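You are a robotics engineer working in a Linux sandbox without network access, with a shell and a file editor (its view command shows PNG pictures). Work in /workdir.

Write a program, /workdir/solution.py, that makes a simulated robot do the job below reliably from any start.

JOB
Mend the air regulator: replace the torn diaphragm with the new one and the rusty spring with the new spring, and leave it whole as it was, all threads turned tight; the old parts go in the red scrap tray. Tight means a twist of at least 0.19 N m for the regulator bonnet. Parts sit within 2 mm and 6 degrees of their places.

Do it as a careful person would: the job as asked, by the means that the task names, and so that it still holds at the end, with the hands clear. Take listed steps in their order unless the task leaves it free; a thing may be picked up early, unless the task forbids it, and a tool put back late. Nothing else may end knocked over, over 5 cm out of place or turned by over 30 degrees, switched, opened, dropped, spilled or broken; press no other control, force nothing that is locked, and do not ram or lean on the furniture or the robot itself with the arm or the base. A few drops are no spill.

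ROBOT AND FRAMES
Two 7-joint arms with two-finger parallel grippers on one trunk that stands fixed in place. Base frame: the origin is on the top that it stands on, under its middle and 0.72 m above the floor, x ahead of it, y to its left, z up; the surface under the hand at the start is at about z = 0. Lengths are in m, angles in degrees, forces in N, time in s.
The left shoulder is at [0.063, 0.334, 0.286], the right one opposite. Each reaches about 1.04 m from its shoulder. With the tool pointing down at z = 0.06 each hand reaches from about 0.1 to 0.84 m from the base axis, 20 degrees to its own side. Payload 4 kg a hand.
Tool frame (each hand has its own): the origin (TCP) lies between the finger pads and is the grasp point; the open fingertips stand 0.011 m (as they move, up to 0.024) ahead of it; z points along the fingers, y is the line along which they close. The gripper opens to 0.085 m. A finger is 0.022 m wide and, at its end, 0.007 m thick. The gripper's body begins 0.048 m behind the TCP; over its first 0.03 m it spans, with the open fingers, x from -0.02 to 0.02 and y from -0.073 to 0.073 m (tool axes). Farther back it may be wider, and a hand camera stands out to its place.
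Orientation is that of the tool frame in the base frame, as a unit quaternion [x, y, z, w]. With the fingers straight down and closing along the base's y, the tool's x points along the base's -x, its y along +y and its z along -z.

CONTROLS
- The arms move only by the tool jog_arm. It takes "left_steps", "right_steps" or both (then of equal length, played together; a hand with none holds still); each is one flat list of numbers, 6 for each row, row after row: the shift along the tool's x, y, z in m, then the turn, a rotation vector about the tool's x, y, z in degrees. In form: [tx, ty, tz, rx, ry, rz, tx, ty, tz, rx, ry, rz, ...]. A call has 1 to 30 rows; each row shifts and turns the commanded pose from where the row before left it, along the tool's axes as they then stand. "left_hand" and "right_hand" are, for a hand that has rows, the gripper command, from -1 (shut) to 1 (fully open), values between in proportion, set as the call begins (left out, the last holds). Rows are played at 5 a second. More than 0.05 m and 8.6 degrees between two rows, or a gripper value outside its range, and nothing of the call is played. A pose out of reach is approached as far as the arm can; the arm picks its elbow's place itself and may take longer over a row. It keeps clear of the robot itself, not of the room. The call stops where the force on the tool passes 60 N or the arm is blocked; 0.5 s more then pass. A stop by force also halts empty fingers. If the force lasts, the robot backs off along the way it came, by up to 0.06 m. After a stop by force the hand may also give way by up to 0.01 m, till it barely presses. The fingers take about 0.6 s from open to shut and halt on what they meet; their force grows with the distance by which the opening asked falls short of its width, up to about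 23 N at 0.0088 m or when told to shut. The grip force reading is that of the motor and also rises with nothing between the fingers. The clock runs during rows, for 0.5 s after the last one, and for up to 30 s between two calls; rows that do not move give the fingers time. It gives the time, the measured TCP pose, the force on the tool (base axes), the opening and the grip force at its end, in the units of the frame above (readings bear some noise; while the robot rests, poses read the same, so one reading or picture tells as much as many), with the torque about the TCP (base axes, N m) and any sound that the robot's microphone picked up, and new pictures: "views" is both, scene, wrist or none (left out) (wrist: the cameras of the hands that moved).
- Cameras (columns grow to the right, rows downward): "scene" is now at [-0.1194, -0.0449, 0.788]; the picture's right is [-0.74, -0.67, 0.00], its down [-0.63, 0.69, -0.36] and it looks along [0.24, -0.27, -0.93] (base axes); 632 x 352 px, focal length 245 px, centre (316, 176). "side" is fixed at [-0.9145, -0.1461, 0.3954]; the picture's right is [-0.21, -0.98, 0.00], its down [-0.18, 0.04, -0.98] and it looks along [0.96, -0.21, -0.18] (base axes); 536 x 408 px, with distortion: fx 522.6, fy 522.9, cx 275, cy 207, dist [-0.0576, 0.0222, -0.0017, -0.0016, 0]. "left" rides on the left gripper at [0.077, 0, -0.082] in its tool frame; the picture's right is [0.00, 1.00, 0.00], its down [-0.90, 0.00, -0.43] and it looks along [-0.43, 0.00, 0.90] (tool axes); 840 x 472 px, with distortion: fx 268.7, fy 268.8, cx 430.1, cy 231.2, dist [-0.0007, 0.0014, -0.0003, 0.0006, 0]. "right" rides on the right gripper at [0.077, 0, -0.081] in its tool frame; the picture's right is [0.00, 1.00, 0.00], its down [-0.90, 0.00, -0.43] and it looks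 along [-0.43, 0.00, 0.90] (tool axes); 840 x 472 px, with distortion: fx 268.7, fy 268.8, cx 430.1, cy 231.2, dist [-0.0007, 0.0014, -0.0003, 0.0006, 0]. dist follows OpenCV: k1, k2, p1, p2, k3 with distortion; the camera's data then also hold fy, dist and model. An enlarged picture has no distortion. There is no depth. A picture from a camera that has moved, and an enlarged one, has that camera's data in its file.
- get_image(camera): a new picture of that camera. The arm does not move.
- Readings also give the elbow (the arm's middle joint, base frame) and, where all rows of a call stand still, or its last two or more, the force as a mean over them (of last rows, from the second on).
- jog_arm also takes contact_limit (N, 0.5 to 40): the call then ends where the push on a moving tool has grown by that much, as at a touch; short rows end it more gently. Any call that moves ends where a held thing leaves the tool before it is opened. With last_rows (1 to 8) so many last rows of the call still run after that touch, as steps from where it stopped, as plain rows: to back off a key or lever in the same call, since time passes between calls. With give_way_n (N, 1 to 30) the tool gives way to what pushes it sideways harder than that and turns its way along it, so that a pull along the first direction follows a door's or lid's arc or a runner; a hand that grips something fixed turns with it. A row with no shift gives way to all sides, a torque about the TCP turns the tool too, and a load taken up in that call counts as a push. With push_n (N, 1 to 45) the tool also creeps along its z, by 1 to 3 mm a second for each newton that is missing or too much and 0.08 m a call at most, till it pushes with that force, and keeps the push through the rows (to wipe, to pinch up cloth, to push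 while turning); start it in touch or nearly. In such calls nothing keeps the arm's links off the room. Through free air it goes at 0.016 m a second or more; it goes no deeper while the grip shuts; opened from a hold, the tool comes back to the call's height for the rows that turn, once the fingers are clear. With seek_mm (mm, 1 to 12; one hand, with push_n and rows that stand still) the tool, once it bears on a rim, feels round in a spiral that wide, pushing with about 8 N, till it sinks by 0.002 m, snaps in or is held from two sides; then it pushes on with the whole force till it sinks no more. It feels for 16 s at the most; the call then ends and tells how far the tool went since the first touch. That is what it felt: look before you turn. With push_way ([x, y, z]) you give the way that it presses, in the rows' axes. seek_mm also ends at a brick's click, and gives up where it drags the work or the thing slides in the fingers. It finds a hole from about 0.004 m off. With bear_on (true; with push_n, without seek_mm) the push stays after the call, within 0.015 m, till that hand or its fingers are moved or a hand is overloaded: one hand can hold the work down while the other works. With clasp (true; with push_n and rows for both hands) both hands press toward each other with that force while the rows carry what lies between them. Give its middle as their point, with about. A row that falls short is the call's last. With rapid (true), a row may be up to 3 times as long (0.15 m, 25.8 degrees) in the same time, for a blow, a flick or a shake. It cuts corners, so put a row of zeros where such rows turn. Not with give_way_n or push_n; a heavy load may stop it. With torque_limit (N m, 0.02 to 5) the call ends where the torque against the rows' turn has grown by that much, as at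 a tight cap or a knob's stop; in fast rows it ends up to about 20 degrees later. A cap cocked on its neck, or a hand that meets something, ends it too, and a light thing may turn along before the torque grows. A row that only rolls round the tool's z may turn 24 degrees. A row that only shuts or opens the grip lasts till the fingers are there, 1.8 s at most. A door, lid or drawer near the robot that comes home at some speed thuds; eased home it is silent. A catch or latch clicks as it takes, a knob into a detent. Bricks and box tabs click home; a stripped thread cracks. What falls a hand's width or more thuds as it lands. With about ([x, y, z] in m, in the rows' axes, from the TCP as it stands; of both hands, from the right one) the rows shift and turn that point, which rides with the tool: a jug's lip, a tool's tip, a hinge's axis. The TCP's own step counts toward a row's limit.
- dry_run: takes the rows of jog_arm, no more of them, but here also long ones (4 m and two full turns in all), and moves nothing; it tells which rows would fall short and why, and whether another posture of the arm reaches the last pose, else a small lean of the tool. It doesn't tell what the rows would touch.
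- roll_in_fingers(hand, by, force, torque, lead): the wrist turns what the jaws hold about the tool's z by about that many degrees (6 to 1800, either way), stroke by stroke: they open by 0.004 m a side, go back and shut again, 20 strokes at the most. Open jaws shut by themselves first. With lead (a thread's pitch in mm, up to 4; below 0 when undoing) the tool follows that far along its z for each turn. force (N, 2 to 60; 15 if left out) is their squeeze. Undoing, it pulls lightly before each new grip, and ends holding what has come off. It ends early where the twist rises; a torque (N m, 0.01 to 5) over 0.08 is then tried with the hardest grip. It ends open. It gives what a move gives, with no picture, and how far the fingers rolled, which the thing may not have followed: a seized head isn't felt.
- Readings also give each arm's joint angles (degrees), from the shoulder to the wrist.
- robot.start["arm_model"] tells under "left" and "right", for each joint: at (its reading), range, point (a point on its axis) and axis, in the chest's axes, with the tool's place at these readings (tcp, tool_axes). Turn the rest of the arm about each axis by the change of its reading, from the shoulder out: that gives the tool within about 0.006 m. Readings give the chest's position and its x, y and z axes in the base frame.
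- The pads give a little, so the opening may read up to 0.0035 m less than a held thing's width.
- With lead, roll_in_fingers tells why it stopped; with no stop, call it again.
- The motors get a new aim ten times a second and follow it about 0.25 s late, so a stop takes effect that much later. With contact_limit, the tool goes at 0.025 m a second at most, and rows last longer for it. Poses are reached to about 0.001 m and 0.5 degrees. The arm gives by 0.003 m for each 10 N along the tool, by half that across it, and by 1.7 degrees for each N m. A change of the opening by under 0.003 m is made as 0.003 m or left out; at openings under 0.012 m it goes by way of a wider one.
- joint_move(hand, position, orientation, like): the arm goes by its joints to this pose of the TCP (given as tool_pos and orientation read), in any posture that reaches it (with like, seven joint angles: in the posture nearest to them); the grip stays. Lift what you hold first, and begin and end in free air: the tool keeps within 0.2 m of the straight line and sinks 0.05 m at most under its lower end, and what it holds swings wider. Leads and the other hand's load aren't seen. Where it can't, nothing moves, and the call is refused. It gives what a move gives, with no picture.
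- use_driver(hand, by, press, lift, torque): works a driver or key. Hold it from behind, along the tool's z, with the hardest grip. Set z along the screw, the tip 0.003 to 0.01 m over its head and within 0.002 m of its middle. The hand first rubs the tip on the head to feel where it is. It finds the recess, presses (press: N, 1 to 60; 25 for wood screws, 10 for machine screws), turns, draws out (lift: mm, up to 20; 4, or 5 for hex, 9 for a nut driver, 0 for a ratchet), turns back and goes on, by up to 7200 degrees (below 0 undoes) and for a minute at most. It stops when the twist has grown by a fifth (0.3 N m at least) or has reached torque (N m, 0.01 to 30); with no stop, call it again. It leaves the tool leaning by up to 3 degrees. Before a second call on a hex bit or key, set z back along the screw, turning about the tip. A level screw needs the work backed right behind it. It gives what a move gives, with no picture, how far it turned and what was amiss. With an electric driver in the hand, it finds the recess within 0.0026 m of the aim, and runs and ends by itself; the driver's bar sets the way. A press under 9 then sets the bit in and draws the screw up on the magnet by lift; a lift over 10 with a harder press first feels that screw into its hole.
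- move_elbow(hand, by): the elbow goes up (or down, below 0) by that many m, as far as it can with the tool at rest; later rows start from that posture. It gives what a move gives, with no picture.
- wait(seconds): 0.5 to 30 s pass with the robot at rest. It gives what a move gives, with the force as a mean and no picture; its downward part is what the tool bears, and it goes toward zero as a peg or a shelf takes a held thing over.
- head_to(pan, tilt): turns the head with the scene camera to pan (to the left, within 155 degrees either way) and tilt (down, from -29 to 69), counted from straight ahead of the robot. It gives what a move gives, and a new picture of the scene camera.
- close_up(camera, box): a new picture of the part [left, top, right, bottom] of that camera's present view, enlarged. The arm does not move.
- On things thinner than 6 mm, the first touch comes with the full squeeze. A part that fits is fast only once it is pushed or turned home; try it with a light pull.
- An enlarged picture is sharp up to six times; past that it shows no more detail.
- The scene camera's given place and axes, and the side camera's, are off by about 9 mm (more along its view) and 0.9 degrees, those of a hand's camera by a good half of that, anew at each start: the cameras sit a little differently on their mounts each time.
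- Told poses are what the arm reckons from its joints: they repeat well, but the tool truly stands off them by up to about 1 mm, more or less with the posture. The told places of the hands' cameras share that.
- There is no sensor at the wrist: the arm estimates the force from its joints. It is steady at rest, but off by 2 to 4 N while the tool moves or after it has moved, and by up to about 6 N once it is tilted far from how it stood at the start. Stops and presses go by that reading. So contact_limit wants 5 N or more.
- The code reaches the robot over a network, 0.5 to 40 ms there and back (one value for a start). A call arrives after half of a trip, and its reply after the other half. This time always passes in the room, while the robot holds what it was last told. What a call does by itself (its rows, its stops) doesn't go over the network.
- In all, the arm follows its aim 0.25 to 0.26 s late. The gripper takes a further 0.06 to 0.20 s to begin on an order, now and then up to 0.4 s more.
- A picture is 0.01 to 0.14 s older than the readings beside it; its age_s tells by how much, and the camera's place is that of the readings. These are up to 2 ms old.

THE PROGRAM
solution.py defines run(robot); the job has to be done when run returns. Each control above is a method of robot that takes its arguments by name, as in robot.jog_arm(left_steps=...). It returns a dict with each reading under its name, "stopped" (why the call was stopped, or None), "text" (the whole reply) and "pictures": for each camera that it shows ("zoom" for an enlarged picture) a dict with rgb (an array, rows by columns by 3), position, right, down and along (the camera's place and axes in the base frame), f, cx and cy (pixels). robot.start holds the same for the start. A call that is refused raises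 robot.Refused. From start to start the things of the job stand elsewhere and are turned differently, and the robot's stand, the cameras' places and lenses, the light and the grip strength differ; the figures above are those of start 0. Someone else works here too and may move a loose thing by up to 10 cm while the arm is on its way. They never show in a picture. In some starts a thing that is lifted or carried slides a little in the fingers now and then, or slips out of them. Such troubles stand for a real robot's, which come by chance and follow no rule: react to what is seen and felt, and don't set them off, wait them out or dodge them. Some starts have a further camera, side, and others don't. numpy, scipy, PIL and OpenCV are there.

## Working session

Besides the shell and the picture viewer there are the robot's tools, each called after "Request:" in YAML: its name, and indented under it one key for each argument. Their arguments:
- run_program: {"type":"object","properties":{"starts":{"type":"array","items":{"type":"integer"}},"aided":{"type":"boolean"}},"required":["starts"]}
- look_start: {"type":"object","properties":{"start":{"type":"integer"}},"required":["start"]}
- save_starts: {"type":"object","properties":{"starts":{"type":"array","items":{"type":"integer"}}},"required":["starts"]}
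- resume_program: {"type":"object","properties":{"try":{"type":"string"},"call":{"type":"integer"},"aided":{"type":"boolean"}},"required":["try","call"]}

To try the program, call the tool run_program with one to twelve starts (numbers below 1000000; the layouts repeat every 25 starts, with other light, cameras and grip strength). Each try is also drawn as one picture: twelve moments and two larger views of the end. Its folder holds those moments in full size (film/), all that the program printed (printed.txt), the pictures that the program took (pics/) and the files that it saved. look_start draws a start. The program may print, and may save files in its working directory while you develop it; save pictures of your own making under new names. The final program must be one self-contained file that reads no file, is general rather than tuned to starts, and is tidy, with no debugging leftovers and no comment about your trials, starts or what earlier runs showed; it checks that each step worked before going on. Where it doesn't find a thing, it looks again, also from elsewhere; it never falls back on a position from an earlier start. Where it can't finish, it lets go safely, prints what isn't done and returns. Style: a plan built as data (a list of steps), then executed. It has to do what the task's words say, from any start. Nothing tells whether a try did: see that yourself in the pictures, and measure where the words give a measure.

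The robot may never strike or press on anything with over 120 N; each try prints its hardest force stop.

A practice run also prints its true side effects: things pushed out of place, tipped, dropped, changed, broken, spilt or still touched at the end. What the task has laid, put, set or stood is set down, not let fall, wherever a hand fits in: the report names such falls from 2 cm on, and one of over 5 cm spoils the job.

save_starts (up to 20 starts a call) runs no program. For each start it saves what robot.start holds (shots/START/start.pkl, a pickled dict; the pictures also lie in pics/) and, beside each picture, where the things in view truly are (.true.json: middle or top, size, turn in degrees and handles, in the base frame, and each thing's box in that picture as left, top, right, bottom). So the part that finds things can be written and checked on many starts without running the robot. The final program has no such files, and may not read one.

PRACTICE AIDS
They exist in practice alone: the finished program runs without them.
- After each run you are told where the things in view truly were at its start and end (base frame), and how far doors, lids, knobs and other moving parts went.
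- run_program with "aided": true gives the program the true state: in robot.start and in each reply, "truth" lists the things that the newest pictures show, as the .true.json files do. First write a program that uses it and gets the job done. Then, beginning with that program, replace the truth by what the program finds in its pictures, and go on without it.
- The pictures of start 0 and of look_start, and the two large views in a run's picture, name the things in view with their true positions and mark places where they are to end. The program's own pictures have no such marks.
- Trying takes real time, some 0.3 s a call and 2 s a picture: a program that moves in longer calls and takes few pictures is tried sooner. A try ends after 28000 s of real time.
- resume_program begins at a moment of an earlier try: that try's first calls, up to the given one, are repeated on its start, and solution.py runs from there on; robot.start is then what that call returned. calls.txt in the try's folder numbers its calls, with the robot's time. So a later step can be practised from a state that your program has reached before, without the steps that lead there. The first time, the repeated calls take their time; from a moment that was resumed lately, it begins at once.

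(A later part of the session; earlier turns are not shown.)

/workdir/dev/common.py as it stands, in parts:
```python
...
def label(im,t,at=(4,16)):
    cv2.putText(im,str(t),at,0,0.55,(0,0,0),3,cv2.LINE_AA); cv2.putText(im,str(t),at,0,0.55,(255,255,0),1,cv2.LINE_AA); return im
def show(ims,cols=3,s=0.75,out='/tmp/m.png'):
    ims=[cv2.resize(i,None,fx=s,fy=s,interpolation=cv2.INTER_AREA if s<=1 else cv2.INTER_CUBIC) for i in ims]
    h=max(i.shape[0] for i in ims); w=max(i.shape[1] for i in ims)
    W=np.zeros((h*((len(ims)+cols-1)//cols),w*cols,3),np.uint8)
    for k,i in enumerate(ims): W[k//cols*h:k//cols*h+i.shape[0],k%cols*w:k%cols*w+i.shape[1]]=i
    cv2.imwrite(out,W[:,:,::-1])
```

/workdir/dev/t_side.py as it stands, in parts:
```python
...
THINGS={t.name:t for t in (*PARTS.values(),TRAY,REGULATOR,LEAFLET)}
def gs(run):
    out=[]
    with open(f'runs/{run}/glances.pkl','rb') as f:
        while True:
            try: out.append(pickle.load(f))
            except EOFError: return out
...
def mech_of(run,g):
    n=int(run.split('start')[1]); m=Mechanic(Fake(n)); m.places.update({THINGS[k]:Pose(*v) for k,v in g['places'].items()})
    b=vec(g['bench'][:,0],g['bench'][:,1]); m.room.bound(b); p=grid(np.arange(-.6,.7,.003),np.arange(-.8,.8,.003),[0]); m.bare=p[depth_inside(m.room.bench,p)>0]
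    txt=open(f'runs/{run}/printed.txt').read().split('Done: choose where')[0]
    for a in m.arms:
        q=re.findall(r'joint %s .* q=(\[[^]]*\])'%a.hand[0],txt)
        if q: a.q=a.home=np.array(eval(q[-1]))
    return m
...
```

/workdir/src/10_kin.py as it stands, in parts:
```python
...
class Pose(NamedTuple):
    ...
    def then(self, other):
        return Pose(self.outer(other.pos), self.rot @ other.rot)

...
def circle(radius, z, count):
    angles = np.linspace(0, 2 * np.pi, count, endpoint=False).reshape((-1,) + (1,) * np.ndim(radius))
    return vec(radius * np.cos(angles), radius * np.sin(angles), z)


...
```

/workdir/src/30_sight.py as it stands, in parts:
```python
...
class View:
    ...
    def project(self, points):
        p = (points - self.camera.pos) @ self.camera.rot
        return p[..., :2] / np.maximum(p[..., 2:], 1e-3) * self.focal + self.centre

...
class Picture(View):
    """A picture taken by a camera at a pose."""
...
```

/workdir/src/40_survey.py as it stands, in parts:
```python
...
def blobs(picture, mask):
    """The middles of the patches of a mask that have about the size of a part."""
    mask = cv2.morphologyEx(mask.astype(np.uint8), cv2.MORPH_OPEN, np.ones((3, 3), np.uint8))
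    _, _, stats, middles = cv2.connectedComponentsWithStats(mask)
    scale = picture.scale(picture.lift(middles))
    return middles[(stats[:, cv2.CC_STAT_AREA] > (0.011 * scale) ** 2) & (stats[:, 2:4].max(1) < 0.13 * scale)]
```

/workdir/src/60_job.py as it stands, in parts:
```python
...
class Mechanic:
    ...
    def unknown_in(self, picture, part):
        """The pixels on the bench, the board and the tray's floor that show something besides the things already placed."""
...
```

```bash
cd /workdir && cat src/30_sight.py src/40_survey.py; cat dev/logger.py
```

```text
# --------------------------------------------------------------------------- pictures

def sample(image, pixels):
    """The image's values at pixel places of any leading shape."""
    flat = pixels.reshape(-1, 2).astype(np.float32)
    rows = np.resize(flat, (len(flat) // 1024 + 1, 1024, 2))
    values = cv2.remap(image, rows, None, cv2.INTER_LINEAR, borderMode=cv2.BORDER_CONSTANT)
    return values.reshape(-1, *image.shape[2:])[:len(flat)].reshape(pixels.shape[:-1] + image.shape[2:])


class View:
    """What a camera at a pose takes in."""

    def __init__(self, data, camera):
        self.camera, self.focal = camera, data["f"]
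        self.centre, self.size = np.array([data["cx"], data["cy"]]), np.array(data["rgb"].shape[1::-1])

    def project(self, points):
        p = (points - self.camera.pos) @ self.camera.rot
        return p[..., :2] / np.maximum(p[..., 2:], 1e-3) * self.focal + self.centre

    def lift(self, pixels, height=0.0):
        """Where the rays of pixels meet a level."""
        rays = vec(*np.moveaxis((pixels - self.centre) / self.focal, -1, 0), 1) @ self.camera.rot.T
        return self.camera.pos + rays * (height - self.camera.pos[2]) / np.minimum(rays[..., 2:], -0.05)

    def shows(self, points, border=4):
        pixels = self.project(points)
        return ((pixels > border) & (pixels < self.size - border)).all(-1)

    def scale(self, points):
        """Pixels per metre at the points."""
        return self.focal / np.maximum(self.camera.inner(points)[..., 2], 1e-3)

    def box_around(self, points):
        pixels = self.project(points)
        low, high = pixels.min(0), pixels.max(0)
        size = self.size * np.clip(((high - low) / self.size).max(), 1 / 6, 1)
        corner = np.clip((low + high - size) / 2, 0, self.size - size)
        return [int(v) for v in (*corner, *(corner + size))]

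    def area_of(self, corners):
        mask = np.zeros(self.size[::-1], np.uint8)
        pixels = np.clip(self.project(corners), -1e4, 1e4).astype(np.int32)
        return cv2.fillConvexPoly(mask, cv2.convexHull(pixels), 1) > 0

    def covered_by(self, balls, slack):
        mask = np.zeros(self.size[::-1], np.uint8)
        for ball in balls[self.camera.inner(balls[:, :3])[:, 2] > balls[:, 3] + 0.03]:
            cv2.circle(mask, self.project(ball[:3]).astype(int).tolist(), int((ball[3] + slack) * self.scale(ball[:3])), 1, -1)
        return mask > 0


def told_pose(data):
    return Pose(np.array(data["position"]), np.column_stack([data["right"], data["down"], data["along"]]))


class Picture(View):
    """A picture taken by a camera at a pose."""

    def __init__(self, data, camera):
        super().__init__(data, camera)
        self.rgb = data["rgb"].astype(np.float32)
        self.blurred = {}

    @cached_property
    def levels(self):
        return np.log(cv2.GaussianBlur(self.rgb, (0, 0), 1.0) + 8)

    @cached_property
    def blueness(self):
        return self.levels[..., 2] - self.levels[..., 0]

    @cached_property
    def redness(self):
        return 2 * self.levels[..., 0] - 2 * self.levels[..., 1] + np.minimum(self.levels[..., 2] - self.levels[..., 1], 0)

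    @cached_property
    def brightness(self):
        return cv2.GaussianBlur(self.rgb.mean(2), (0, 0), 10) + 12

    def across(self, points, tangents):
        """Pixel places of line elements and the directions across them."""
        pixels = self.project(points)
        return pixels, unit(self.project(points + 1e-4 * tangents) - pixels)[..., ::-1] * [1, -1]

    def contrast(self, pixels, across, blur):
        """From 0 to 1, how strongly the colour steps across the pixels."""
        if blur not in self.blurred:
            self.blurred[blur] = cv2.GaussianBlur(self.rgb, (0, 0), blur)
        step = sample(self.blurred[blur], pixels + across * blur) - sample(self.blurred[blur], pixels - across * blur)
        step = norm(step) / (sample(self.brightness, pixels) + 1)
        return step / (step + 0.2) * ((pixels > 2 * blur) & (pixels < self.size - 2 * blur)).all(-1)

    @cached_property
    def ground(self):
        """Where each pixel's ray meets the bench's level."""
        return self.lift(np.indices(self.size).T)

    @cached_property
    def foreign(self):
        """From 0 to 1, how unlike the blue bench each pixel is."""
        usual = np.percentile(self.blueness[norm(self.ground) < 0.6], 80)
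        return np.clip((usual - self.blueness - 0.17) / 0.15, 0, 1)

    def odd_in(self, area):
        """The pixels of an area that have another hue than most of it, or are much darker."""
        if not area.any():
            return area
        step = self.levels - np.median(self.levels[area], axis=0)
        return area & ((norm(step - step.mean(2, keepdims=True)) > 0.15) | (step.mean(2) < -0.9))


def evolve(score, guesses, stages, keep=30, count=400):
    """The best guess and its score, after breeding the guesses through stages from coarse to fine."""
    random = np.random.default_rng(0)
    for stage in stages:
        marks = score(guesses, stage)
        order = np.argsort(-marks)[:keep]
        best = guesses[order]
        a, b, c = best[random.integers(keep, size=(3, count))]
        guesses = np.vstack([best, a + (b - c) * random.uniform(0.2, 1.0, (count, 1))])
    return best[0], marks[order[0]]


def placed(picture, edges, pose, changes):
    """The edges in the picture, for each of the changes of their pose."""
    pos, rot = pose.changed(changes)
    return picture.across(pos[:, None] + edges[0] @ rot.swapaxes(1, 2), edges[1] @ rot.swapaxes(1, 2))


def search_edges(picture, edges, pose, spread, count):
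    """Distinct changes of the pose, within about the spread, that lay the edges roughly on the picture's."""
    scale = picture.scale(pose.pos)
    few = [e[::len(e) // 70 + 1] for e in edges]
    random = np.random.default_rng(0)
    guesses = random.normal(size=(count, 6)) * spread * 1.2
    for blur, keep in ((0.0005, 300), (0.0003, 100)):
        pixels, across = placed(picture, few, pose, guesses)
        marks = picture.contrast(pixels, across, max(blur * scale, 0.8)).mean(1) - 0.002 * ((guesses / spread) ** 2).sum(1)
        best = np.argsort(-marks)[:keep]
        changes, pixels = guesses[best], pixels[best]
        guesses = np.vstack([changes, *(changes + random.normal(size=(20, keep, 6)) * spread * 0.15)])
    alike = norm(pixels[:, None] - pixels).mean(2) < 0.0004 * scale
    return changes[~np.tril(alike, -1).any(1)][:14]


def polish_edges(picture, edges, pose, spread, change):
    """The change that lays the edges exactly on the picture's, and how well the picture bears them out."""
    scale = picture.scale(pose.pos)
    nudges = np.vstack([np.zeros(6), np.eye(6) * 1e-5])
    for reach in (0.0009, 0.0007, 0.0005, 0.0004, 0.0003, 0.00025):
        pixels, across = placed(picture, edges, pose, change + nudges)
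        offsets = np.linspace(-1, 1, 21) * max(reach * scale, 1.5)
        contrast = picture.contrast(pixels[0, :, None] + across[0, :, None] * offsets[:, None], across[0, :, None], 1.0)
        best = (contrast * (1 - 0.2 * (offsets / offsets[-1]) ** 2)).argmax(1)
        error, strength = offsets[best], contrast.max(1)
        weight = strength * (abs(best - 10) < 10) / (1 + (2.5 * error / offsets[-1]) ** 2) * 30 / len(error) / (1e-4 * scale) ** 2
        jac = ((pixels[1:] - pixels[0]) * across[0]).sum(-1) / 1e-5
        change = change + np.linalg.solve(jac * weight @ jac.T + np.diag(spread ** -2), jac * weight @ error - change / spread ** 2)
    beside = picture.contrast(pixels[0, :, None] + across[0, :, None] * offsets[[0, -1], None] * 3, across[0, :, None], 1.0)
    return change, (contrast[:, 7:14].max(1) - beside.min(1)).mean() - 0.002 * ((change / spread) ** 2).sum()


def fit_edges(picture, edges, pose, spread, count=12000):
    """The change of the pose that lays the edges best on the picture's, and how well the picture bears them out."""
    return max((polish_edges(picture, edges, pose, spread, change) for change in search_edges(picture, edges, pose, spread, count)),
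               key=lambda fit: fit[1])


def finger_edges(opening):
    """The edges of both pads as the hand's camera sees them, in the tool frame."""
    lines = np.array([[(11, 1.55, -36.5), (11, 1.55, -7)], [(11, 6.6, -36.5), (11, 6.6, -7)],
                      [(11, 2.2, -37.45), (11, 6, -37.45)], [(10, 0.8, -2), (10, 5.6, -2)],
                      [(-11, 0, -36.5), (-11, 0, -7)], [(-11, 0.3, -37.45), (-11, 1.8, -37.45)],
                      [(-4, 0, 0), (4, 0, 0)]]) / 1000 + vec(0, opening / 2, tip_reach(opening))
    starts, ends = np.vstack([lines, lines * [1, -1, 1]]).swapaxes(0, 1)
    return np.linspace(starts, ends, 12, axis=1).reshape(-1, 3), np.repeat(unit(ends - starts), 12, axis=0)


def spread_of(shift, tilt=(0, 0), spin=0):
    return np.r_[shift, np.radians([*tilt, spin])] + 1e-7


class Guess(NamedTuple):
    """Where a part may be. The spread holds along level axes through its middle; the doubt is taken off the support."""
    pose: Pose
    spread: np.ndarray
    doubt: float = 0.0


def measure(picture, shape, guess, hidden):
    """The pose of a shape near a guess, and how well the picture bears it out."""
    level = Pose(guess.pose.outer(UP * shape.middle), about_z(heading(guess.pose)))
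    within = level.inverse().then(guess.pose)
    spread = guess.spread + np.r_[0, 0, 0, abs(within.rot[:, 2]) * shape.spin_spread]

    def in_view(spun, change):
        pose = level.changed(change).then(spun)
        points, tangents = shape.edges(pose.inner(picture.camera.pos))
        seen = picture.shows(pose.outer(points)) & ~hidden(pose.outer(points))
        return spun.outer(points[seen]), apply(spun.rot, tangents[seen])

    fits = [(np.zeros(6), 0.0)]
    for spun in map(within.spun, shape.spins):
        edges = in_view(spun, np.zeros(6))
        if len(edges[0]) >= 20:
            rough, _ = fit_edges(picture, edges, level, spread, 12000 // len(shape.spins) + 3000)
            edges = in_view(spun, rough)
            if len(edges[0]) >= 20:
                fits.append(polish_edges(picture, edges, level, spread, rough))
    change, support = max(fits, key=lambda fit: fit[1])
    found = level.changed(change).then(within)
    return Pose(found.pos, nearest_turn(guess.pose.rot, found.rot[:, 2])), support - guess.doubt
# --------------------------------------------------------------------------- finding things on the bench

def bare_bench(picture, unseen):
    """The pixels that surely show the bench's top."""
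    smooth = cv2.morphologyEx(picture.levels[..., 0], cv2.MORPH_GRADIENT, np.ones((3, 3), np.uint8)) < 0.2
    mask = (picture.foreign < 0.2) & smooth & ~unseen & (norm(picture.ground) < 1.0)
    mask = cv2.morphologyEx(mask.astype(np.uint8), cv2.MORPH_OPEN, np.ones((5, 5), np.uint8))
    count, labels = cv2.connectedComponents(mask)
    clear_blue = np.bincount(labels[(picture.foreign == 0) & (norm(picture.ground) < 0.65)], minlength=count)
    return (clear_blue > 200)[labels] & (mask > 0)


def fit_outline(picture, likeness, outline, bands, least):
    """The pose on the bench at which an outline encloses what is like the thing (1) and not what is unlike it (-1).

    None unless the inner bands, taken together, are at least that much like it.
    """
    pixels = np.argwhere(likeness > 0.9)[:, ::-1]
    if len(pixels) < 100:
        return None
    likeness = likeness.astype(np.float32)
    inner = np.vstack([outline(-band) for band in bands])
    outer = np.vstack([outline(band) for band in bands[:2]])
    rim = outline(0)
    tangents = unit(np.roll(rim, -4, 0) - rim)

    def marks(guesses, thinning):
        pos, rot = at_height(guesses, 0)[:, None], about_z(guesses[:, 2]).swapaxes(1, 2)
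        within, around = (sample(likeness, picture.project(pos + p[::thinning] @ rot)) for p in (inner, outer))
        edge = picture.contrast(*picture.across(pos + rim[::thinning] @ rot, tangents[::thinning] @ rot), 2.0)
        return (within + 2 * np.minimum(within, 0)).mean(1), np.maximum(-around, -0.3).mean(1), edge.mean(1)

    def score(guesses, thinning):
        return np.array([1, 1, 3]) @ marks(guesses, thinning)

    random = np.random.default_rng(0)
    spots = picture.lift(random.choice(pixels, 12000), random.choice(rim[:, 2:], 12000))
    guesses = np.column_stack([spots[:, :2], random.uniform(-180, 180, 12000)])
    jitter = random.normal(size=(300, 3)) * [0.015, 0.015, 12]
    fits = [evolve(score, guess + jitter, [1] * 10, 15, 120) for guess in guesses[np.argsort(-score(guesses, 5))[:8]]]
    best, _ = max(fits, key=lambda fit: fit[1])
    within, around, edge = marks(best[None], 1)
    return Pose(at_height(best, 0), about_z(best[2])) if within > least and around > 0.1 else None


def find_tray(picture, unseen):
    return fit_outline(picture, np.clip((picture.redness - 0.6) / 0.3, -1, 1) * ~unseen, TRAY.outline, (0.004, 0.014, 0.035), 0.15)


def find_board(picture, unseen):
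    return fit_outline(picture, (2 * picture.foreign - 1) * ~unseen, REGULATOR.outline, (0.004, 0.012, 0.025), 0.3)


def find_leaflet(picture, unseen):
    return fit_outline(picture, (2 * picture.foreign - 1) * ~unseen, LEAFLET.outline, (0.01, 0.025, 0.06, 0.11), 0.1)


def blobs(picture, mask):
    """The middles of the patches of a mask that have about the size of a part."""
    mask = cv2.morphologyEx(mask.astype(np.uint8), cv2.MORPH_OPEN, np.ones((3, 3), np.uint8))
    _, _, stats, middles = cv2.connectedComponentsWithStats(mask)
    scale = picture.scale(picture.lift(middles))
    return middles[(stats[:, cv2.CC_STAT_AREA] > (0.011 * scale) ** 2) & (stats[:, 2:4].max(1) < 0.13 * scale)]


# ======================= development logging (never part of the final program)
import pickle, time, os
np.set_printoptions(precision=4, suppress=True, linewidth=220)
_run, _measure, _mm = run, measure, Mechanic.measure
LOG = dict(truth={}, t=0, n=0, calls=0)
def _tr(name):
    t = LOG['truth'].get(name)
    return t and f"{t.get('centre') or t.get('top')} z{t.get('foot_top_z')} yaw{t.get('yaw')} tilt{t.get('tilt')} @{t['t']:.0f}"
class Proxy:
    def __init__(s, r): s.r = r; s.start = r.start; s.Refused = r.Refused; s.see(r.start)
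    def see(s, r):
        LOG['t'] = r.get('time_s', LOG['t'])
        for t in r.get('truth', []):
            old = LOG['truth'].get(t['name']); LOG['truth'][t['name']] = dict(t, t=LOG['t'])
            if old and t['name'] in ('scrap',) and norm(np.array(old['top']) - t['top']) > .003: print('  MOVED tray', old['top'], t['top'], LOG['t'])
    def __getattr__(s, name):
        def call(**kw):
            try: r = getattr(s.r, name)(**kw)
            except s.Refused as e: print('  REFUSED', name, e, kw.get('like')); raise
            if name == 'joint_move' and abs(np.array(kw['like']) - r[kw['hand'] + '_joint angles']).max() > 10: print('  WILD', kw['like'])
            s.see(r); LOG['calls'] += 1
            if name in ('close_up', 'get_image'): LOG['raw'] = list(r['pictures'].values())[0]; return r
            if name == 'wait': return r
            h = kw.get('hand') or ('left' if 'left_steps' in kw else 'right')
            extra = [l for l in r['text'].split('\n') if not l.startswith(('left_', 'right_', 'chest', 'head', 'time_s', 'truth')) and 'joints allow' not in l and l.strip()]
            opts = {k: round(v, 3) for k, v in kw.items() if isinstance(v, (int, float))}
            st = np.reshape(kw.get(h + '_steps', [0] * 6), (-1, 6))
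            R = Rotation.from_quat(r[h + '_orientation']).as_matrix()
            print(f"  #{LOG['calls']} {r['time_s']:.1f} {name[:5]} {h[0]} n{len(st)} {opts} p={np.array(r[h+'_tool_pos'])} yaw={np.degrees(np.arctan2(R[0,1],-R[1,1])):.1f} tilt={np.degrees(np.arctan2(-R[2,0],-R[2,2])):.1f} F={r[h+'_wrist_force']} T={r[h+'_wrist_torque']} w={r[h+'_width']} g={r[h+'_gripper_force']}"
                  + (f" q={r[h+'_joint angles']}" if name == 'joint_move' else '') + (f" STOP {r['stopped'][:100]}" if r['stopped'] else ''), *[l[:200] for l in extra if not r['stopped'] or r['stopped'][:30] not in l])
            return r
        return call
def measure(picture, shape, guess, hidden):
    out = _measure(picture, shape, guess, hidden); LOG['m'].append((*out, guess)); return out
def _logged(self, arm, part, *guesses):
    t0 = time.process_time(); LOG['m'] = []; out = _mm(self, arm, part, *guesses); pose, sup, (guess, spread, _) = max(LOG['m'], key=lambda m: m[1])
    name = 'regulator bonnet' if part is NECK else part.name; t = LOG['truth'].get(name); err = ''
    if part is NECK and 'axis' in LOG: err = (pose.pos - LOG['axis']) * 1000
    elif t:
        c = np.array(t.get('centre') or t['top']); H = dict(diap=.018, spri=.034, butt=.016, bonn=.074)[name.split()[-1][:4]]
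        if part is BONNET and 'axis' not in LOG: LOG['axis'] = at_height(c, .056)
        err = (pose.outer(UP * H / 2) - (at_height(c, np.mean(t['foot_top_z'])) if 'centre' not in t else c)) * 1000
    by = {}
    for p, s, g in LOG['m']: k = round(tilt_of(g.pose)) if len(guesses) > 2 else len(by); by[k] = round(float(max(by.get(k, 0), s)), 2)
    print(f"  M{LOG['n']} {part.name}{' HELD' if arm.held is part else ''} sup={sup:.2f} {'ok' if out else 'NO'} {by if len(by) > 1 else ''} pos={pose.pos} tilt={tilt_of(pose):.1f} moved={((pose.pos-(arm.load() if arm.held is part else guess).pos)*1000).round(1)} err={np.round(err,1) if len(err) else ''} truth={_tr(name) if part is not NECK else ''} cpu={time.process_time()-t0:.1f}")
    raw = dict(LOG['raw']); raw['rgb'] = cv2.imencode('.png', raw['rgb'])[1]
    with open('measures.pkl', 'ab') as f:
        pickle.dump(dict(n=LOG['n'], t=LOG['t'], raw=raw, camera=tuple(arm.camera), places={k.name: tuple(v) for k, v in self.places.items() if v and k not in self.astray}, pose=tuple(arm.pose), width=arm.width, hand=arm.hand, held=arm.held and arm.held.name, grasp=arm.grasp and tuple(arm.grasp.pose),
                         part=part.name, guess=tuple(guess), spread=spread, guesses=[(tuple(g.pose), g.spread, g.doubt) for g in guesses], found=tuple(pose), support=sup, truth=dict(LOG['truth']), axis=LOG.get('axis')), f)
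    LOG['n'] += 1
    return out
Mechanic.measure = _logged
_gl = Arm.glance
def _glance(self):
    pic = _gl(self); raw = dict(LOG['raw']); raw['rgb'] = cv2.imencode('.png', raw['rgb'])[1]; m = LOG['mech']
    with open('glances.pkl', 'ab') as f:
        pickle.dump(dict(n=LOG['n'], raw=raw, camera=tuple(self.camera), pose=tuple(self.pose), places={k.name: tuple(v) for k, v in m.places.items()}, astray=[p.name for p in m.astray], balls=m.room.robot_balls(), bench=m.room.bench and m.room.bench.points[m.room.bench.vertices], truth=dict(LOG['truth'])), f)
    print(f"  GLANCE {self.hand} from {pic.camera.pos}")
    return pic
Arm.glance = _glance
_init = Mechanic.__init__
def _minit(self, robot): _init(self, robot); LOG['mech'] = self
Mechanic.__init__ = _minit
_ch = Mechanic.choose
def _choose(self, part, *a, **k):
    t0 = time.process_time(); s = _ch(self, part, *a, **k); R = s.spot.then(s.grasp.pose).rot
    print(f"  CHOOSE {part.name} {s.arm.hand} mark={s.mark:.2f} lean={np.degrees(np.arctan2(-R[2,0],-R[2,2])):.0f} rest={tilt_of(s.spot):.0f} cpu={time.process_time()-t0:.1f}"); return s
Mechanic.choose = _choose
_bo = Mechanic.get_clear
def _get_clear(self):
    self.robot.get_image(camera='scene'); [self.robot.get_image(camera=a.hand) for a in self.arms]
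    for n in LOG['truth']:
        if LOG['truth'][n].get('tilt') is not None and 'leaflet' not in n: print('  AFTER', n, _tr(n))
    _bo(self)
Mechanic.get_clear = _get_clear
def run(robot):
    try: _run(Proxy(robot))
    finally:
        for n in LOG['truth']: print('END', n, _tr(n))
        print(' ' * 2100)
```

```bash
cd /workdir && cat dev/mv.py dev/t_side.py dev/dropper.py; grep -E "GLANCE|^  M[0-9]+ |CHOOSE" runs/032_start24/printed.txt | tail -14 | cut -c1-220; grep -E "GLANCE|^  M[0-9]+ |CHOOSE" runs/032_start16/printed.txt | tail -22 | cut -c1-200; ls runs/032_start24/pics | tail -12
```

```text
exec(open('/workdir/dev/common.py').read())
PARTS={p.name:p for p in (NECK,TORN_DIAPHRAGM,NEW_DIAPHRAGM,RUSTY_SPRING,NEW_SPRING,BUTTON,BONNET)}
def ms(run):
    out=[]
    with open(f'runs/{run}/measures.pkl','rb') as f:
        while True:
            try: m=pickle.load(f)
            except EOFError: break
            m['run']=run; out.append(m)
    return out
def pic_of(m):
    raw=dict(m['raw']); raw['rgb']=cv2.imdecode(raw['rgb'],1)
    if 'camera' not in m:
        st=pickle.load(open(f"shots/{m['run'].split('start')[1]}/start.pkl",'rb')); h=m['hand']
        t=Pose(np.array(st[h+'_tool_pos']),Rotation.from_quat(st[h+'_orientation']).as_matrix())
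        m['camera']=t.inverse().then(told_pose(st['pictures'][h])).then(Pose(*m['mount']))
    return Picture(raw,Pose(*m['pose']).then(Pose(*m['camera'])))
def hidden_of(m,pic):
    pose=Pose(*m['pose']); eye=pic.camera.pos
    def hidden(points):
        h=behind_solid(pose.inner(eye),pose.inner(points),lambda p: finger_distance(p,m['width'])<0)
        if m['held'] not in (None,m['part']):
            held=pose.then(Pose(*m['grasp']).inverse()); h|=behind_solid(held.inner(eye),held.inner(points),PARTS[m['held']].shape.encloses)
        for name,pl in m.get('places',{}).items():
            if name in PARTS and name!=m['part']: pl=Pose(*pl); h|=behind_solid(pl.inner(eye),pl.inner(points),PARTS[name].shape.encloses)
        return h
    return hidden
def overlay(m,pose=None,shape=None,pic=None,im=None,col=(0,255,0)):
    pic=pic or pic_of(m); pose=pose or Pose(*m['found']); shape=shape or PARTS[m['part']].shape
    p,_=shape.edges(pose.inner(pic.camera.pos)); p=pose.outer(p); p=p[~hidden_of(m,pic)(p)]
    return label(draw(pic,p,r=1.2,im=im,col=col),f"{m['run']} M{m['n']} {m['part']} {m['support']:.2f}")
if __name__=='__main__':
    ims=[]
    for a in sys.argv[1:]:
        run,ns=a.split(':'); M=ms(run)
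        ims+=[overlay(M[int(n)]) for n in ns.split(',')]
    show(ims,2,1.0)
# planning for fallen parts in the state of a logged glance
exec(open('/workdir/dev/mv.py').read().split("\nif __na"+"me__")[0])
THINGS={t.name:t for t in (*PARTS.values(),TRAY,REGULATOR,LEAFLET)}
def gs(run):
    out=[]
    with open(f'runs/{run}/glances.pkl','rb') as f:
        while True:
            try: out.append(pickle.load(f))
            except EOFError: return out
class Fake:
    def __init__(s,n): s.start=pickle.load(open(f'shots/{n%25}/start.pkl','rb'))
def mech_of(run,g):
    n=int(run.split('start')[1]); m=Mechanic(Fake(n)); m.places.update({THINGS[k]:Pose(*v) for k,v in g['places'].items()})
    b=vec(g['bench'][:,0],g['bench'][:,1]); m.room.bound(b); p=grid(np.arange(-.6,.7,.003),np.arange(-.8,.8,.003),[0]); m.bare=p[depth_inside(m.room.bench,p)>0]
    txt=open(f'runs/{run}/printed.txt').read().split('Done: choose where')[0]
    for a in m.arms:
        q=re.findall(r'joint %s .* q=(\[[^]]*\])'%a.hand[0],txt)
        if q: a.q=a.home=np.array(eval(q[-1]))
    return m
if __name__=='__main__':
    run=sys.argv[1]; m=mech_of(run,gs(run)[-1]); M=ms(run)[int(sys.argv[2])]; part=PARTS[M['part']]; m.places[part]=Pose(*M['found'])
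    place=part.shape.settled(m.places[part]); rest=part.shape.rest_of(place); site=Site(part,[place],{part},yaws=(0,) if rest%180 else ALL_ROUND); on=m.free_site(part)
    print(place.pos,heading(place),rest)
    for arm in m.arms:
        for g in part.shape.side_grasps(rest):
            s=m.room.station(arm,g,site); R=place.then(g.pose).rot; o=m.room.station(arm,g,on)
            sp=m.room.spare(arm,s.posture[None],hand_balls(.03))[0]
            print(arm.hand,f"lean {np.degrees(np.arctan2(-R[2,0],-R[2,2])):.0f} take {s.mark:.2f} spare {sp.min():.3f}@{sp.argmin()}/{len(sp)} q={s.posture.round()} onward {o.mark:.2f} tilt {tilt_of(o.spot):.0f}")


# ======================= development only: lets parts fall on their way, to practise the recovery
DROP = dict(rng=None, armed=False)
_swing, _attempt = Arm.swing, attempt
def attempt(mechanic, words, step, *arguments):
    if DROP['rng'] is None: DROP['rng'] = np.random.default_rng(int(abs(mechanic.robot.start['pictures']['scene']['rgb'].sum())) + DROP_SEED)
    DROP['armed'] = bool(arguments) and step is not Mechanic.locate and DROP['rng'].random() < DROP_CHANCE
    return _attempt(mechanic, words, step, *arguments)
def _drop_swing(self, q, goal=None):
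    rng = DROP['rng']
    if self.held and DROP['armed'] and (goal is not None or rng.random() < 0.5):
        DROP['armed'] = False; part = self.held
        _swing(self, self.q + (q - self.q) * rng.uniform(0.25, 1.0))
        j = lambda rows, **k: self.robot.jog_arm(**{f"{self.hand}_steps": np.ravel(rows).tolist()}, **{f"{self.hand}_{a}": b for a, b in k.items()})
        row = np.array([0, 0, 0, rng.uniform(-4, 4), rng.choice([-1, 1]) * rng.uniform(2, 5), 0])
        j([row] * 4); print(f"  DROP {part.name} from {self.load().pos}")
        j([[0] * 6] * 3, hand=2 * (self.width + 0.02) / FULL_OPENING - 1)
        self.note(j([-row] * 4 + [[0] * 6], hand=-1))
    return _swing(self, q, goal)
Arm.swing = _drop_swing
DROP_CHANCE, DROP_SEED = 0.5, 0
  M5 regulator bonnet sup=0.52 ok  pos=[ 0.0953 -0.2086  0.0577] tilt=0.0 moved=[ 0.  -0.2  0.7] err=[0.3 0.4 0.7] truth=[0.095, -0.209, 0.094] z[0.057, 0.131] yaw-45.0 tilt0 @56 cpu=0.4
  M6 regulator bonnet HELD sup=0.54 ok {0: 0.54, 1: 0.49} pos=[ 0.0952 -0.2082  0.134 ] tilt=0.4 moved=[ 0.3 -0.1 -1. ] err=[-0.1 -0.2 -0. ] truth=[0.095, -0.208, 0.171] z[0.134, 0.208] yaw125.0 tilt0 @178 cpu=0.7
  M7 regulator bonnet HELD sup=0.50 ok {0: 0.5, 1: 0.45} pos=[-0.1045 -0.148   0.0718] tilt=0.1 moved=[ 0.  -0.1 -0. ] err=[0.4 0.  0.8] truth=[-0.105, -0.148, 0.108] z[0.071, 0.146] yaw115.0 tilt0 @184 cpu=0.7
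  M8 regulator bonnet sup=0.51 ok  pos=[-0.1045 -0.1486  0.0006] tilt=0.0 moved=[ 0.2 -0.3  0.6] err=[-0.5 -0.6  0.6] truth=[-0.104, -0.148, 0.037] z[0.0, 0.074] yaw115.0 tilt0 @195 cpu=0.3
  CHOOSE spring button left mark=0.98 lean=10 rest=0 cpu=0.5
  M9 spring button sup=0.39 ok  pos=[ 0.095  -0.2089  0.0949] tilt=0.0 moved=[-0.2 -0.5 -0.1] err=[ 0.   0.1 -0.1] truth=[0.095, -0.209, 0.103] z[0.095, 0.111] yaw-45.0 tilt0 @202 cpu=0.3
  M10 spring button HELD sup=0.56 ok {0: 0.56, 1: 0.51} pos=[ 0.0951 -0.2089  0.1451] tilt=0.5 moved=[-0.  -0.1  0.8] err=[-0.8 -0.9  0.1] truth=[0.096, -0.208, 0.153] z[0.145, 0.161] yaw-45.0 tilt0 @211 cpu=0.5
  GLANCE left from [ 0.2098 -0.1347  0.3309]
  M11 spring button sup=0.19 NO {0: 0.06, 57: 0.19, 90: 0.1, 180: 0.04} pos=[ 0.0943 -0.2733  0.006 ] tilt=57.0 moved=[12.9 17.1 -0.1] err=[-168.4 -249.2    0.3] truth=[0.258, -0.029, 0.01] z[-0.006, 0.026] yaw86.0 tilt5
  M12 spring button sup=0.26 ok {0: 0.08, 57: 0.16, 90: 0.26, 180: 0.11} pos=[-0.0241 -0.1027  0.0112] tilt=90.0 moved=[-14.7  -7.7   0.1] err=[-282.5  -81.6    1.2] truth=[0.258, -0.029, 0.01] z[-0.006, 0.026] yaw86.0 t
  CHOOSE spring button left mark=0.17 lean=-0 rest=90 cpu=0.4
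  M13 spring button sup=0.05 NO  pos=[-0.0232 -0.1025  0.0112] tilt=90.0 moved=[0.8 0.2 0. ] err=[-282.1  -81.4    1.2] truth=[0.258, -0.029, 0.01] z[-0.006, 0.026] yaw86.0 tilt51 @244 cpu=0.4
  GLANCE left from [ 0.0521 -0.1509  0.2785]
  M14 spring button sup=0.25 ok {0: 0.07, 57: 0.25, 90: 0.12, 180: 0.06} pos=[ 0.0067 -0.0363  0.0061] tilt=57.0 moved=[ 1.6 15.5  0. ] err=[-252.8   -0.8    0.4] truth=[0.258, -0.029, 0.01] z[-0.006, 0.026] yaw86.0 tilt
  M28 torn diaphragm HELD sup=0.54 ok {0: 0.54, 1: 0.5} pos=[0.1915 0.449  0.0537] tilt=0.2 moved=[-0.  0. -0.] err=[-0.5  1.  -0.3] truth=[0.192, 0.448, 0.063] z[0.053, 0.072] yaw-13.0 tilt0 @488 cpu
  GLANCE right from [0.2224 0.3494 0.1435]
  M29 torn diaphragm sup=0.55 ok  pos=[0.1915 0.4488 0.0043] tilt=0.0 moved=[ 0.  -0.1  0.3] err=[-0.5  0.8  0.3] truth=[0.192, 0.448, 0.013] z[0.004, 0.022] yaw-13.0 tilt0 @497 cpu=0.3
  CHOOSE new diaphragm right mark=0.98 lean=-0 rest=0 cpu=0.2
  M30 new diaphragm sup=0.58 ok  pos=[0.249  0.3007 0.0001] tilt=0.0 moved=[-0.2  1.9  0.1] err=[0.  0.7 0.1] truth=[0.249, 0.3, 0.009] z[0.0, 0.018] yaw60.0 tilt0 @501 cpu=0.4
  M31 new diaphragm HELD sup=0.58 ok {0: 0.58, 1: 0.55} pos=[0.2486 0.3009 0.0492] tilt=0.5 moved=[ 0.   0.1 -0.8] err=[-0.4  0.8 -0.8] truth=[0.249, 0.3, 0.059] z[0.05, 0.068] yaw60.0 tilt0 @511 cpu=
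  GLANCE right from [0.2192 0.1519 0.3006]
  M32 new diaphragm sup=0.12 NO {0: 0.03, 136: 0.12, 180: 0.08} pos=[0.0032 0.0403 0.0168] tilt=136.0 moved=[1.9 5.3 0. ] err=[-262.5 -189.6    1.3] truth=[0.261, 0.234, 0.009] z[0.0, 0.018] yaw119.0 
  M33 new diaphragm sup=0.22 NO {0: 0.08, 136: 0.22, 180: 0.18} pos=[0.1286 0.4445 0.0207] tilt=136.0 moved=[-0.9 -7.5 -0.1] err=[-126.8  213.3    5.2] truth=[0.261, 0.234, 0.009] z[0.0, 0.018] yaw119
  M34 new diaphragm sup=0.22 NO {0: 0.06, 136: 0.17, 180: 0.22} pos=[0.1546 0.4781 0.022 ] tilt=180.0 moved=[-7.7 -0.3  0. ] err=[-106.4  244.1    4. ] truth=[0.261, 0.234, 0.009] z[0.0, 0.018] yaw119
  M35 new diaphragm sup=0.12 NO {0: 0.02, 136: 0.12, 180: 0.05} pos=[-0.1335 -0.0341  0.0168] tilt=136.0 moved=[-0.7 -6.4  0. ] err=[-397.2 -262.5    1.3] truth=[0.261, 0.234, 0.009] z[0.0, 0.018] yaw
  M36 new diaphragm sup=0.12 NO {0: 0.07, 136: 0.12, 180: 0.07} pos=[0.0894 0.607  0.0167] tilt=136.0 moved=[-8.7 -1.3 -0. ] err=[-171.5  379.2    1.2] truth=[0.261, 0.234, 0.009] z[0.0, 0.018] yaw119
  GLANCE right from [0.317  0.1793 0.3933]
  M37 new diaphragm sup=0.26 ok {0: 0.07, 136: 0.26, 180: 0.12} pos=[0.156  0.404  0.0207] tilt=136.0 moved=[ -9.3 -11.1  -0.1] err=[-100.8  174.6    5.2] truth=[0.261, 0.234, 0.009] z[0.0, 0.018] yaw
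  CHOOSE new diaphragm right mark=0.09 lean=12 rest=136 cpu=0.3
  M38 new diaphragm sup=0.07 NO  pos=[0.1516 0.4045 0.0209] tilt=136.0 moved=[-4.4  0.5  0.2] err=[-104.6  174.6    5.4] truth=[0.261, 0.234, 0.009] z[0.0, 0.018] yaw119.0 tilt180 @555 cpu=0.4
  GLANCE left from [0.2102 0.4475 0.3777]
  M39 new diaphragm sup=0.10 NO {0: 0.0, 136: 0.1, 180: 0.06} pos=[0.1631 0.4473 0.0208] tilt=136.0 moved=[13.6 -7.6 -0. ] err=[-91.7 214.2   5.3] truth=[0.261, 0.234, 0.009] z[0.0, 0.018] yaw119.0 ti
  M40 new diaphragm sup=0.12 NO {0: 0.02, 136: 0.12, 180: 0.06} pos=[0.2337 0.437  0.0208] tilt=136.0 moved=[-7.6  5.7 -0. ] err=[-28.7 196.9   5.3] truth=[0.261, 0.234, 0.009] z[0.0, 0.018] yaw119.0 
  M41 new diaphragm sup=0.11 NO {0: 0.04, 136: 0.11, 180: 0.07} pos=[0.246  0.5449 0.0208] tilt=136.0 moved=[11.6 -2.   0. ] err=[-19.8 315.    5.3] truth=[0.261, 0.234, 0.009] z[0.0, 0.018] yaw119.0 
  GLANCE left from [0.1798 0.3192 0.2886]
  M42 new diaphragm sup=0.25 ok {0: 0.07, 136: 0.25, 180: 0.12} pos=[0.1574 0.4085 0.0208] tilt=136.0 moved=[-2.4  0.5  0. ] err=[-107.1  169.3    5.3] truth=[0.261, 0.234, 0.009] z[0.0, 0.018] yaw119
170_scene.json
170_scene.png
171_left.json
171_left.png
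172_right.json
172_right.png
173_scene.json
173_scene.png
174_left.json
174_left.png
175_right.json
175_right.png
```

```bash
cd /workdir && cat dev/common.py && cat > dev/gv.py <<'EOF'
# view logged glances with the unknown mask: gv.py run:index:part ...
exec(open('/workdir/dev/t_side.py').read().split("\nif __na"+"me__")[0])
def view(run,i,name):
    g=gs(run)[i]; m=mech_of(run,g); part=THINGS[name]; m.astray={THINGS[k] for k in g['astray']}; m.room.robot_balls=lambda: g['balls']
    raw=dict(g['raw']); raw['rgb']=cv2.imdecode(raw['rgb'],1); pic=Picture(raw,Pose(*g['pose']).then(Pose(*g['camera'])))
    mask=m.unknown_in(pic,part); im=raw['rgb'].copy()
    cs,_=cv2.findContours(mask.astype(np.uint8),cv2.RETR_LIST,cv2.CHAIN_APPROX_NONE); cv2.drawContours(im,cs,-1,(0,255,0),1)
    for p in blobs(pic,mask): cv2.circle(im,p.astype(int).tolist(),3,(255,0,255),-1)
    t=g['truth'][name]; c=np.array(t.get('centre') or t['top']); cv2.circle(im,pic.project(c).astype(int).tolist(),22,(255,255,0),1)
    return label(im,f"{run} G{i} {name}")
if __name__=='__main__':
    ims=[]
    for a in sys.argv[1:]:
        run,ns,name=a.split(':'); ims+=[view(run,int(n),name) for n in ns.split(',')]
    show(ims,2,1.0)
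EOF
python dev/gv.py "032_start24:-2,-1:spring button" "032_start16:-4,-3:new diaphragm" "032_start3:-1:spring button"
```

```text
import re,glob,json,sys,pickle,time,os
os.chdir('/workdir')
for f in sorted(glob.glob('src/*.py')): exec(compile(open(f).read(),f,'exec'))
sys.path.insert(0,'dev'); from grid import load; from truth import truth_of
np.set_printoptions(precision=4, suppress=True, linewidth=200)
NOMOUNT=Pose(np.zeros(3))
def survey_data(s): return pickle.load(open(f'data/survey{s}.pkl','rb'))
def view(pic,g=0.8): return (255*(pic.rgb/255)**g).astype(np.uint8)
def draw(pic,pts,col=(0,255,0),im=None,r=1):
    im=view(pic) if im is None else im
    for u,v in np.clip(pic.project(np.reshape(pts,(-1,3))),-1e4,1e4): cv2.circle(im,(int(u*16),int(v*16)),int(r*16),col,-1,cv2.LINE_AA,4)
    return im
def label(im,t,at=(4,16)):
    cv2.putText(im,str(t),at,0,0.55,(0,0,0),3,cv2.LINE_AA); cv2.putText(im,str(t),at,0,0.55,(255,255,0),1,cv2.LINE_AA); return im
def show(ims,cols=3,s=0.75,out='/tmp/m.png'):
    ims=[cv2.resize(i,None,fx=s,fy=s,interpolation=cv2.INTER_AREA if s<=1 else cv2.INTER_CUBIC) for i in ims]
    h=max(i.shape[0] for i in ims); w=max(i.shape[1] for i in ims)
    W=np.zeros((h*((len(ims)+cols-1)//cols),w*cols,3),np.uint8)
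    for k,i in enumerate(ims): W[k//cols*h:k//cols*h+i.shape[0],k%cols*w:k%cols*w+i.shape[1]]=i
    cv2.imwrite(out,W[:,:,::-1])
```

View /tmp/m.png

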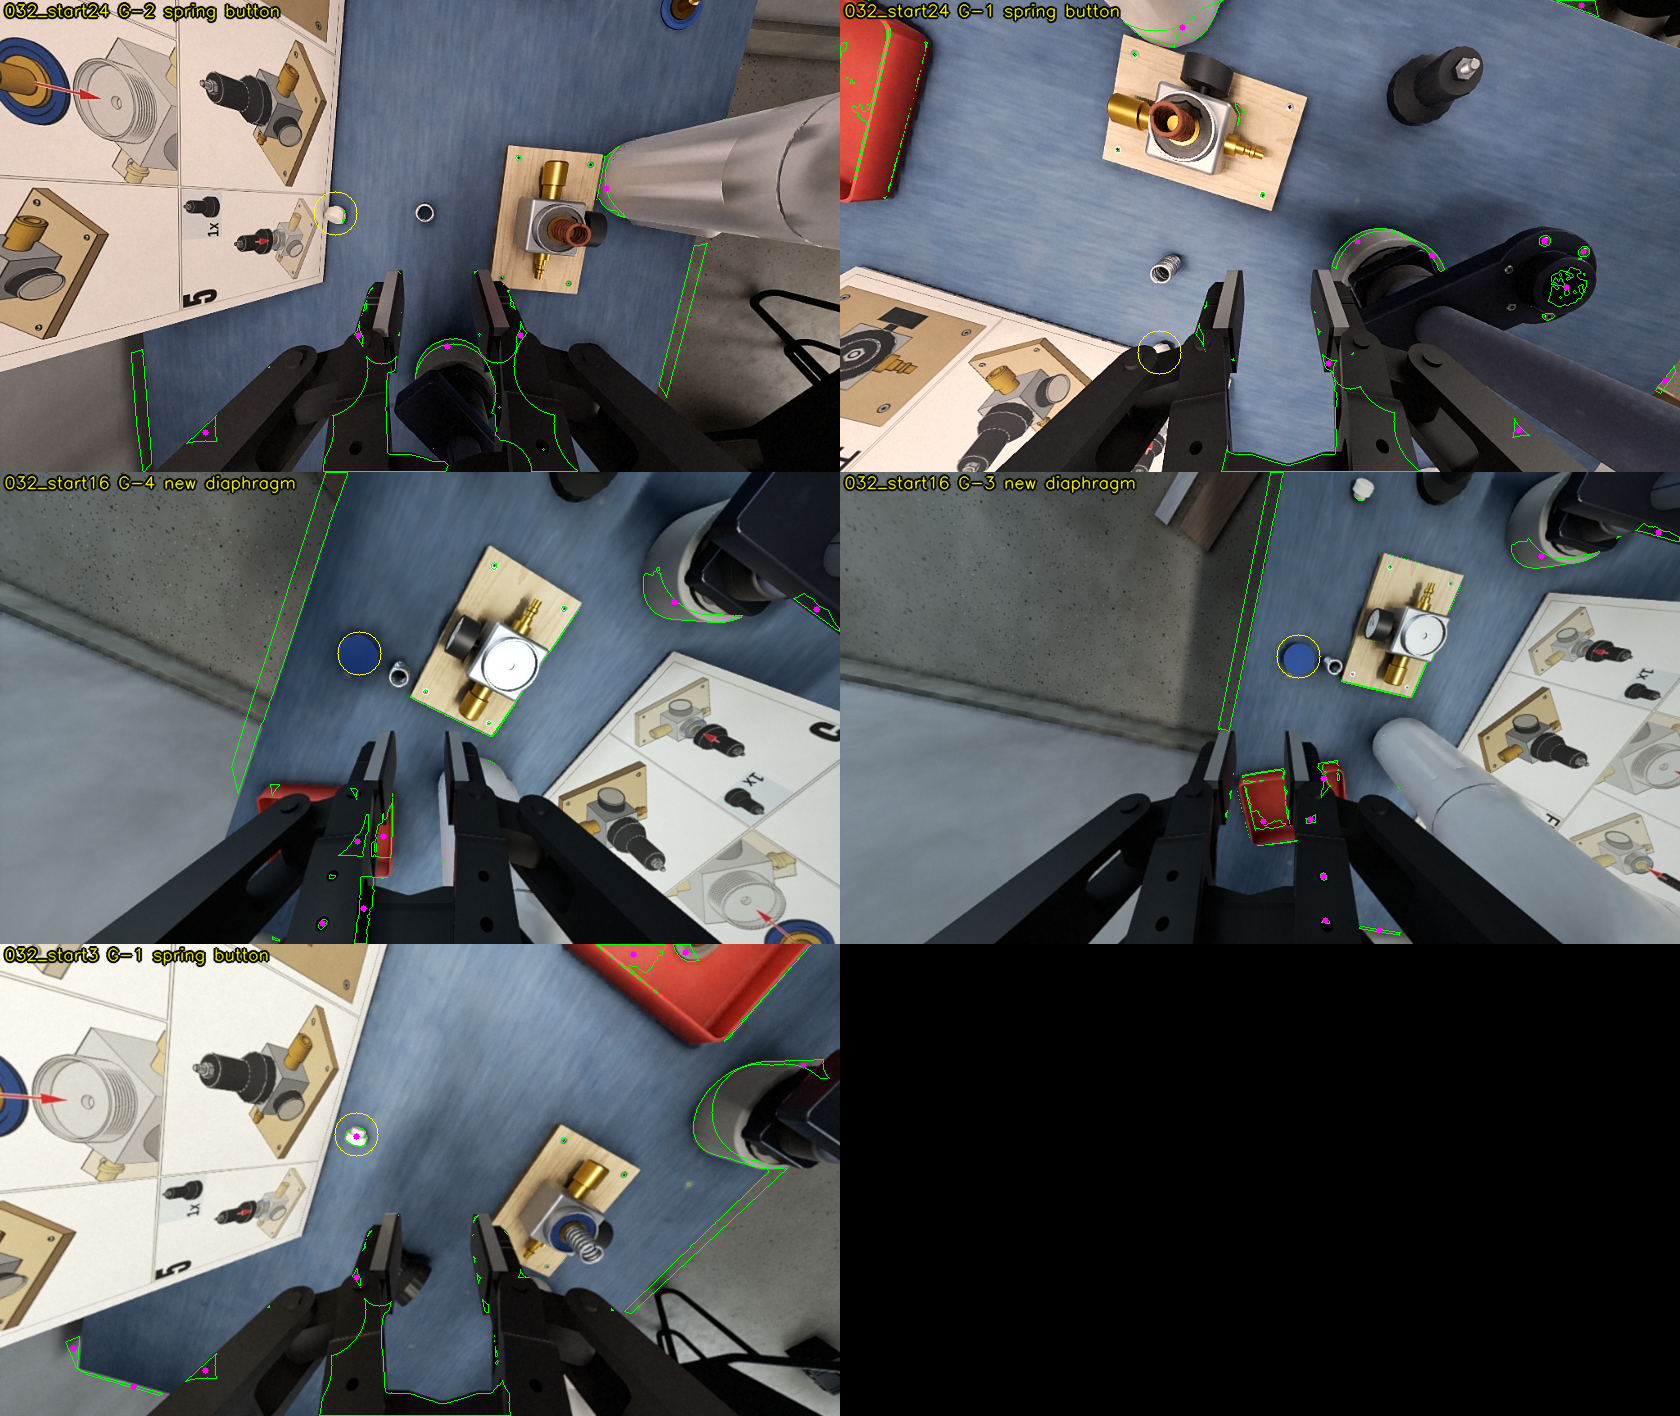

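```bash
cd /workdir && grep -E "^  M4[3-5] " runs/032_start3/printed.txt | cut -c1-200; python dev/t_side.py 032_start3 44 | cut -c1-130 | awk 'NR==1||NR%2==0'; sed -n '/^def hand_balls/,/^class Chain/p' src/10_kin.py; grep -n "MAST\|FINGER_BALLS" src/10_kin.py
```

```text
  M43 spring button sup=0.04 NO  pos=[0.2542 0.1869 0.0117] tilt=90.0 moved=[ 6.7  2.1 -0. ] err=[-103.8  -17.1    0.7] truth=[0.354, 0.211, 0.011] z[-0.001, 0.023] yaw-175.0 tilt90 @541 cpu=0.3
  M44 spring button sup=0.38 ok {0: 0.13, 57: 0.22, 90: 0.38, 180: 0.12} pos=[0.3539 0.2042 0.0111] tilt=90.0 moved=[ 0.3 -0.2  0. ] err=[-0.7  1.2  0.1] truth=[0.354, 0.211, 0.011] z[-0.001, 0.023] y
[0.3539 0.2042 0.0111] 94.48360897787246 90
left lean -45 take -0.70 spare 0.003@32/52 q=[-23.  40.   0. 135. -67.  47. 173.] onward 0.90 tilt 0
left lean -55 take -1.10 spare 0.000@32/52 q=[ -29.   48.    0.  132.  -66.   55. -179.] onward 0.90 tilt 0
left lean -35 take -0.48 spare 0.004@32/52 q=[-15.  33.   0. 136. -66.  38. 162.] onward 0.29 tilt 57
left lean -25 take -0.41 spare 0.005@32/52 q=[ -5.  27.   0. 136. -58.  30. 145.] onward 0.29 tilt 57
left lean -10 take -0.40 spare 0.005@32/52 q=[ 11.  24.   0. 133. -26.  23.  98.] onward 0.35 tilt 57
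left lean -0 take -0.41 spare 0.005@32/52 q=[ 21.  25.   0. 129.  -0.  26.  64.] onward 0.35 tilt 57
left lean 15 take -0.41 spare 0.005@32/52 q=[ 33.  30.   0. 121.  19.  40.  37.] onward 0.28 tilt 57
left lean 30 take -0.47 spare 0.004@32/52 q=[ 42.  38.   0. 113.  25.  55.  25.] onward 0.20 tilt 90
left lean 45 take -0.60 spare 0.001@32/52 q=[ 48.  48.   0. 103.  27.  70.  19.] onward 0.20 tilt 90
right lean -45 take -9.00 spare 0.043@32/52 q=[  70.   86.    0.    9.   16.  126. -150.] onward 0.91 tilt 0
right lean -55 take -9.00 spare 0.047@32/52 q=[  72.   89.    0.    9.   26.  133. -148.] onward 0.90 tilt 0
right lean -35 take -9.00 spare 0.031@32/52 q=[  70.   83.    0.    9.   15.  120. -153.] onward 0.37 tilt 57
right lean -25 take -9.00 spare 0.008@32/52 q=[  67.   82.    0.    6.   12.  114. -150.] onward 0.37 tilt 57
right lean -10 take -0.40 spare 0.005@32/52 q=[  64.   62.    0.   48.    5.   79. -151.] onward 0.37 tilt 57
right lean -0 take -0.41 spare 0.005@32/52 q=[  62.   54.    0.   64.   -0.   62. -147.] onward 0.35 tilt 57
right lean 15 take -0.41 spare 0.005@32/52 q=[  57.   47.    0.   82.  -14.   40. -132.] onward 0.28 tilt 57
right lean 30 take -0.47 spare 0.004@32/52 q=[ 51.  44.   0.  97. -52.  26. -91.] onward 0.21 tilt 90
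right lean 45 take -0.60 spare 0.001@32/52 q=[ 45.  46.   0. 107.  80. -33. 142.] onward 0.20 tilt 90
def hand_balls(opening):
    """Balls [x, y, z, radius] in the tool frame that cover the hand; the fingers come last."""
    y, tip = opening / 2, tip_reach(opening)
    body = [(0, -0.022, -0.07, 0.026), (0, 0.022, -0.07, 0.026), (0, 0, -0.12, 0.042),
            (0.085, 0, -0.098, 0.022), (0.056, 0, -0.116, 0.012), (-0.042, 0, -0.097, 0.021),
            (-0.042, 0, -0.115, 0.021)] + [(0.056, side, -0.148, 0.023) for side in (-0.03, 0, 0.03)]
    links = [balls_along(vec(0, s * (y + 0.024), tip - 0.044), vec(0, s * 0.056, -0.073), 4, 0.016) for s in (-1, 1)]
    fingers = grid((-0.005, 0.005), (-y - 0.006, y + 0.006), tip - np.array([0.006, 0.018, 0.03]), [0.0075])
    return np.vstack([body, *links, fingers])


class Chain:
144:MAST = np.vstack([balls_along(vec(0, 0, 0.02), vec(0, 0, 0.04), 2, 0.049),
150:FINGER_BALLS = 12
```

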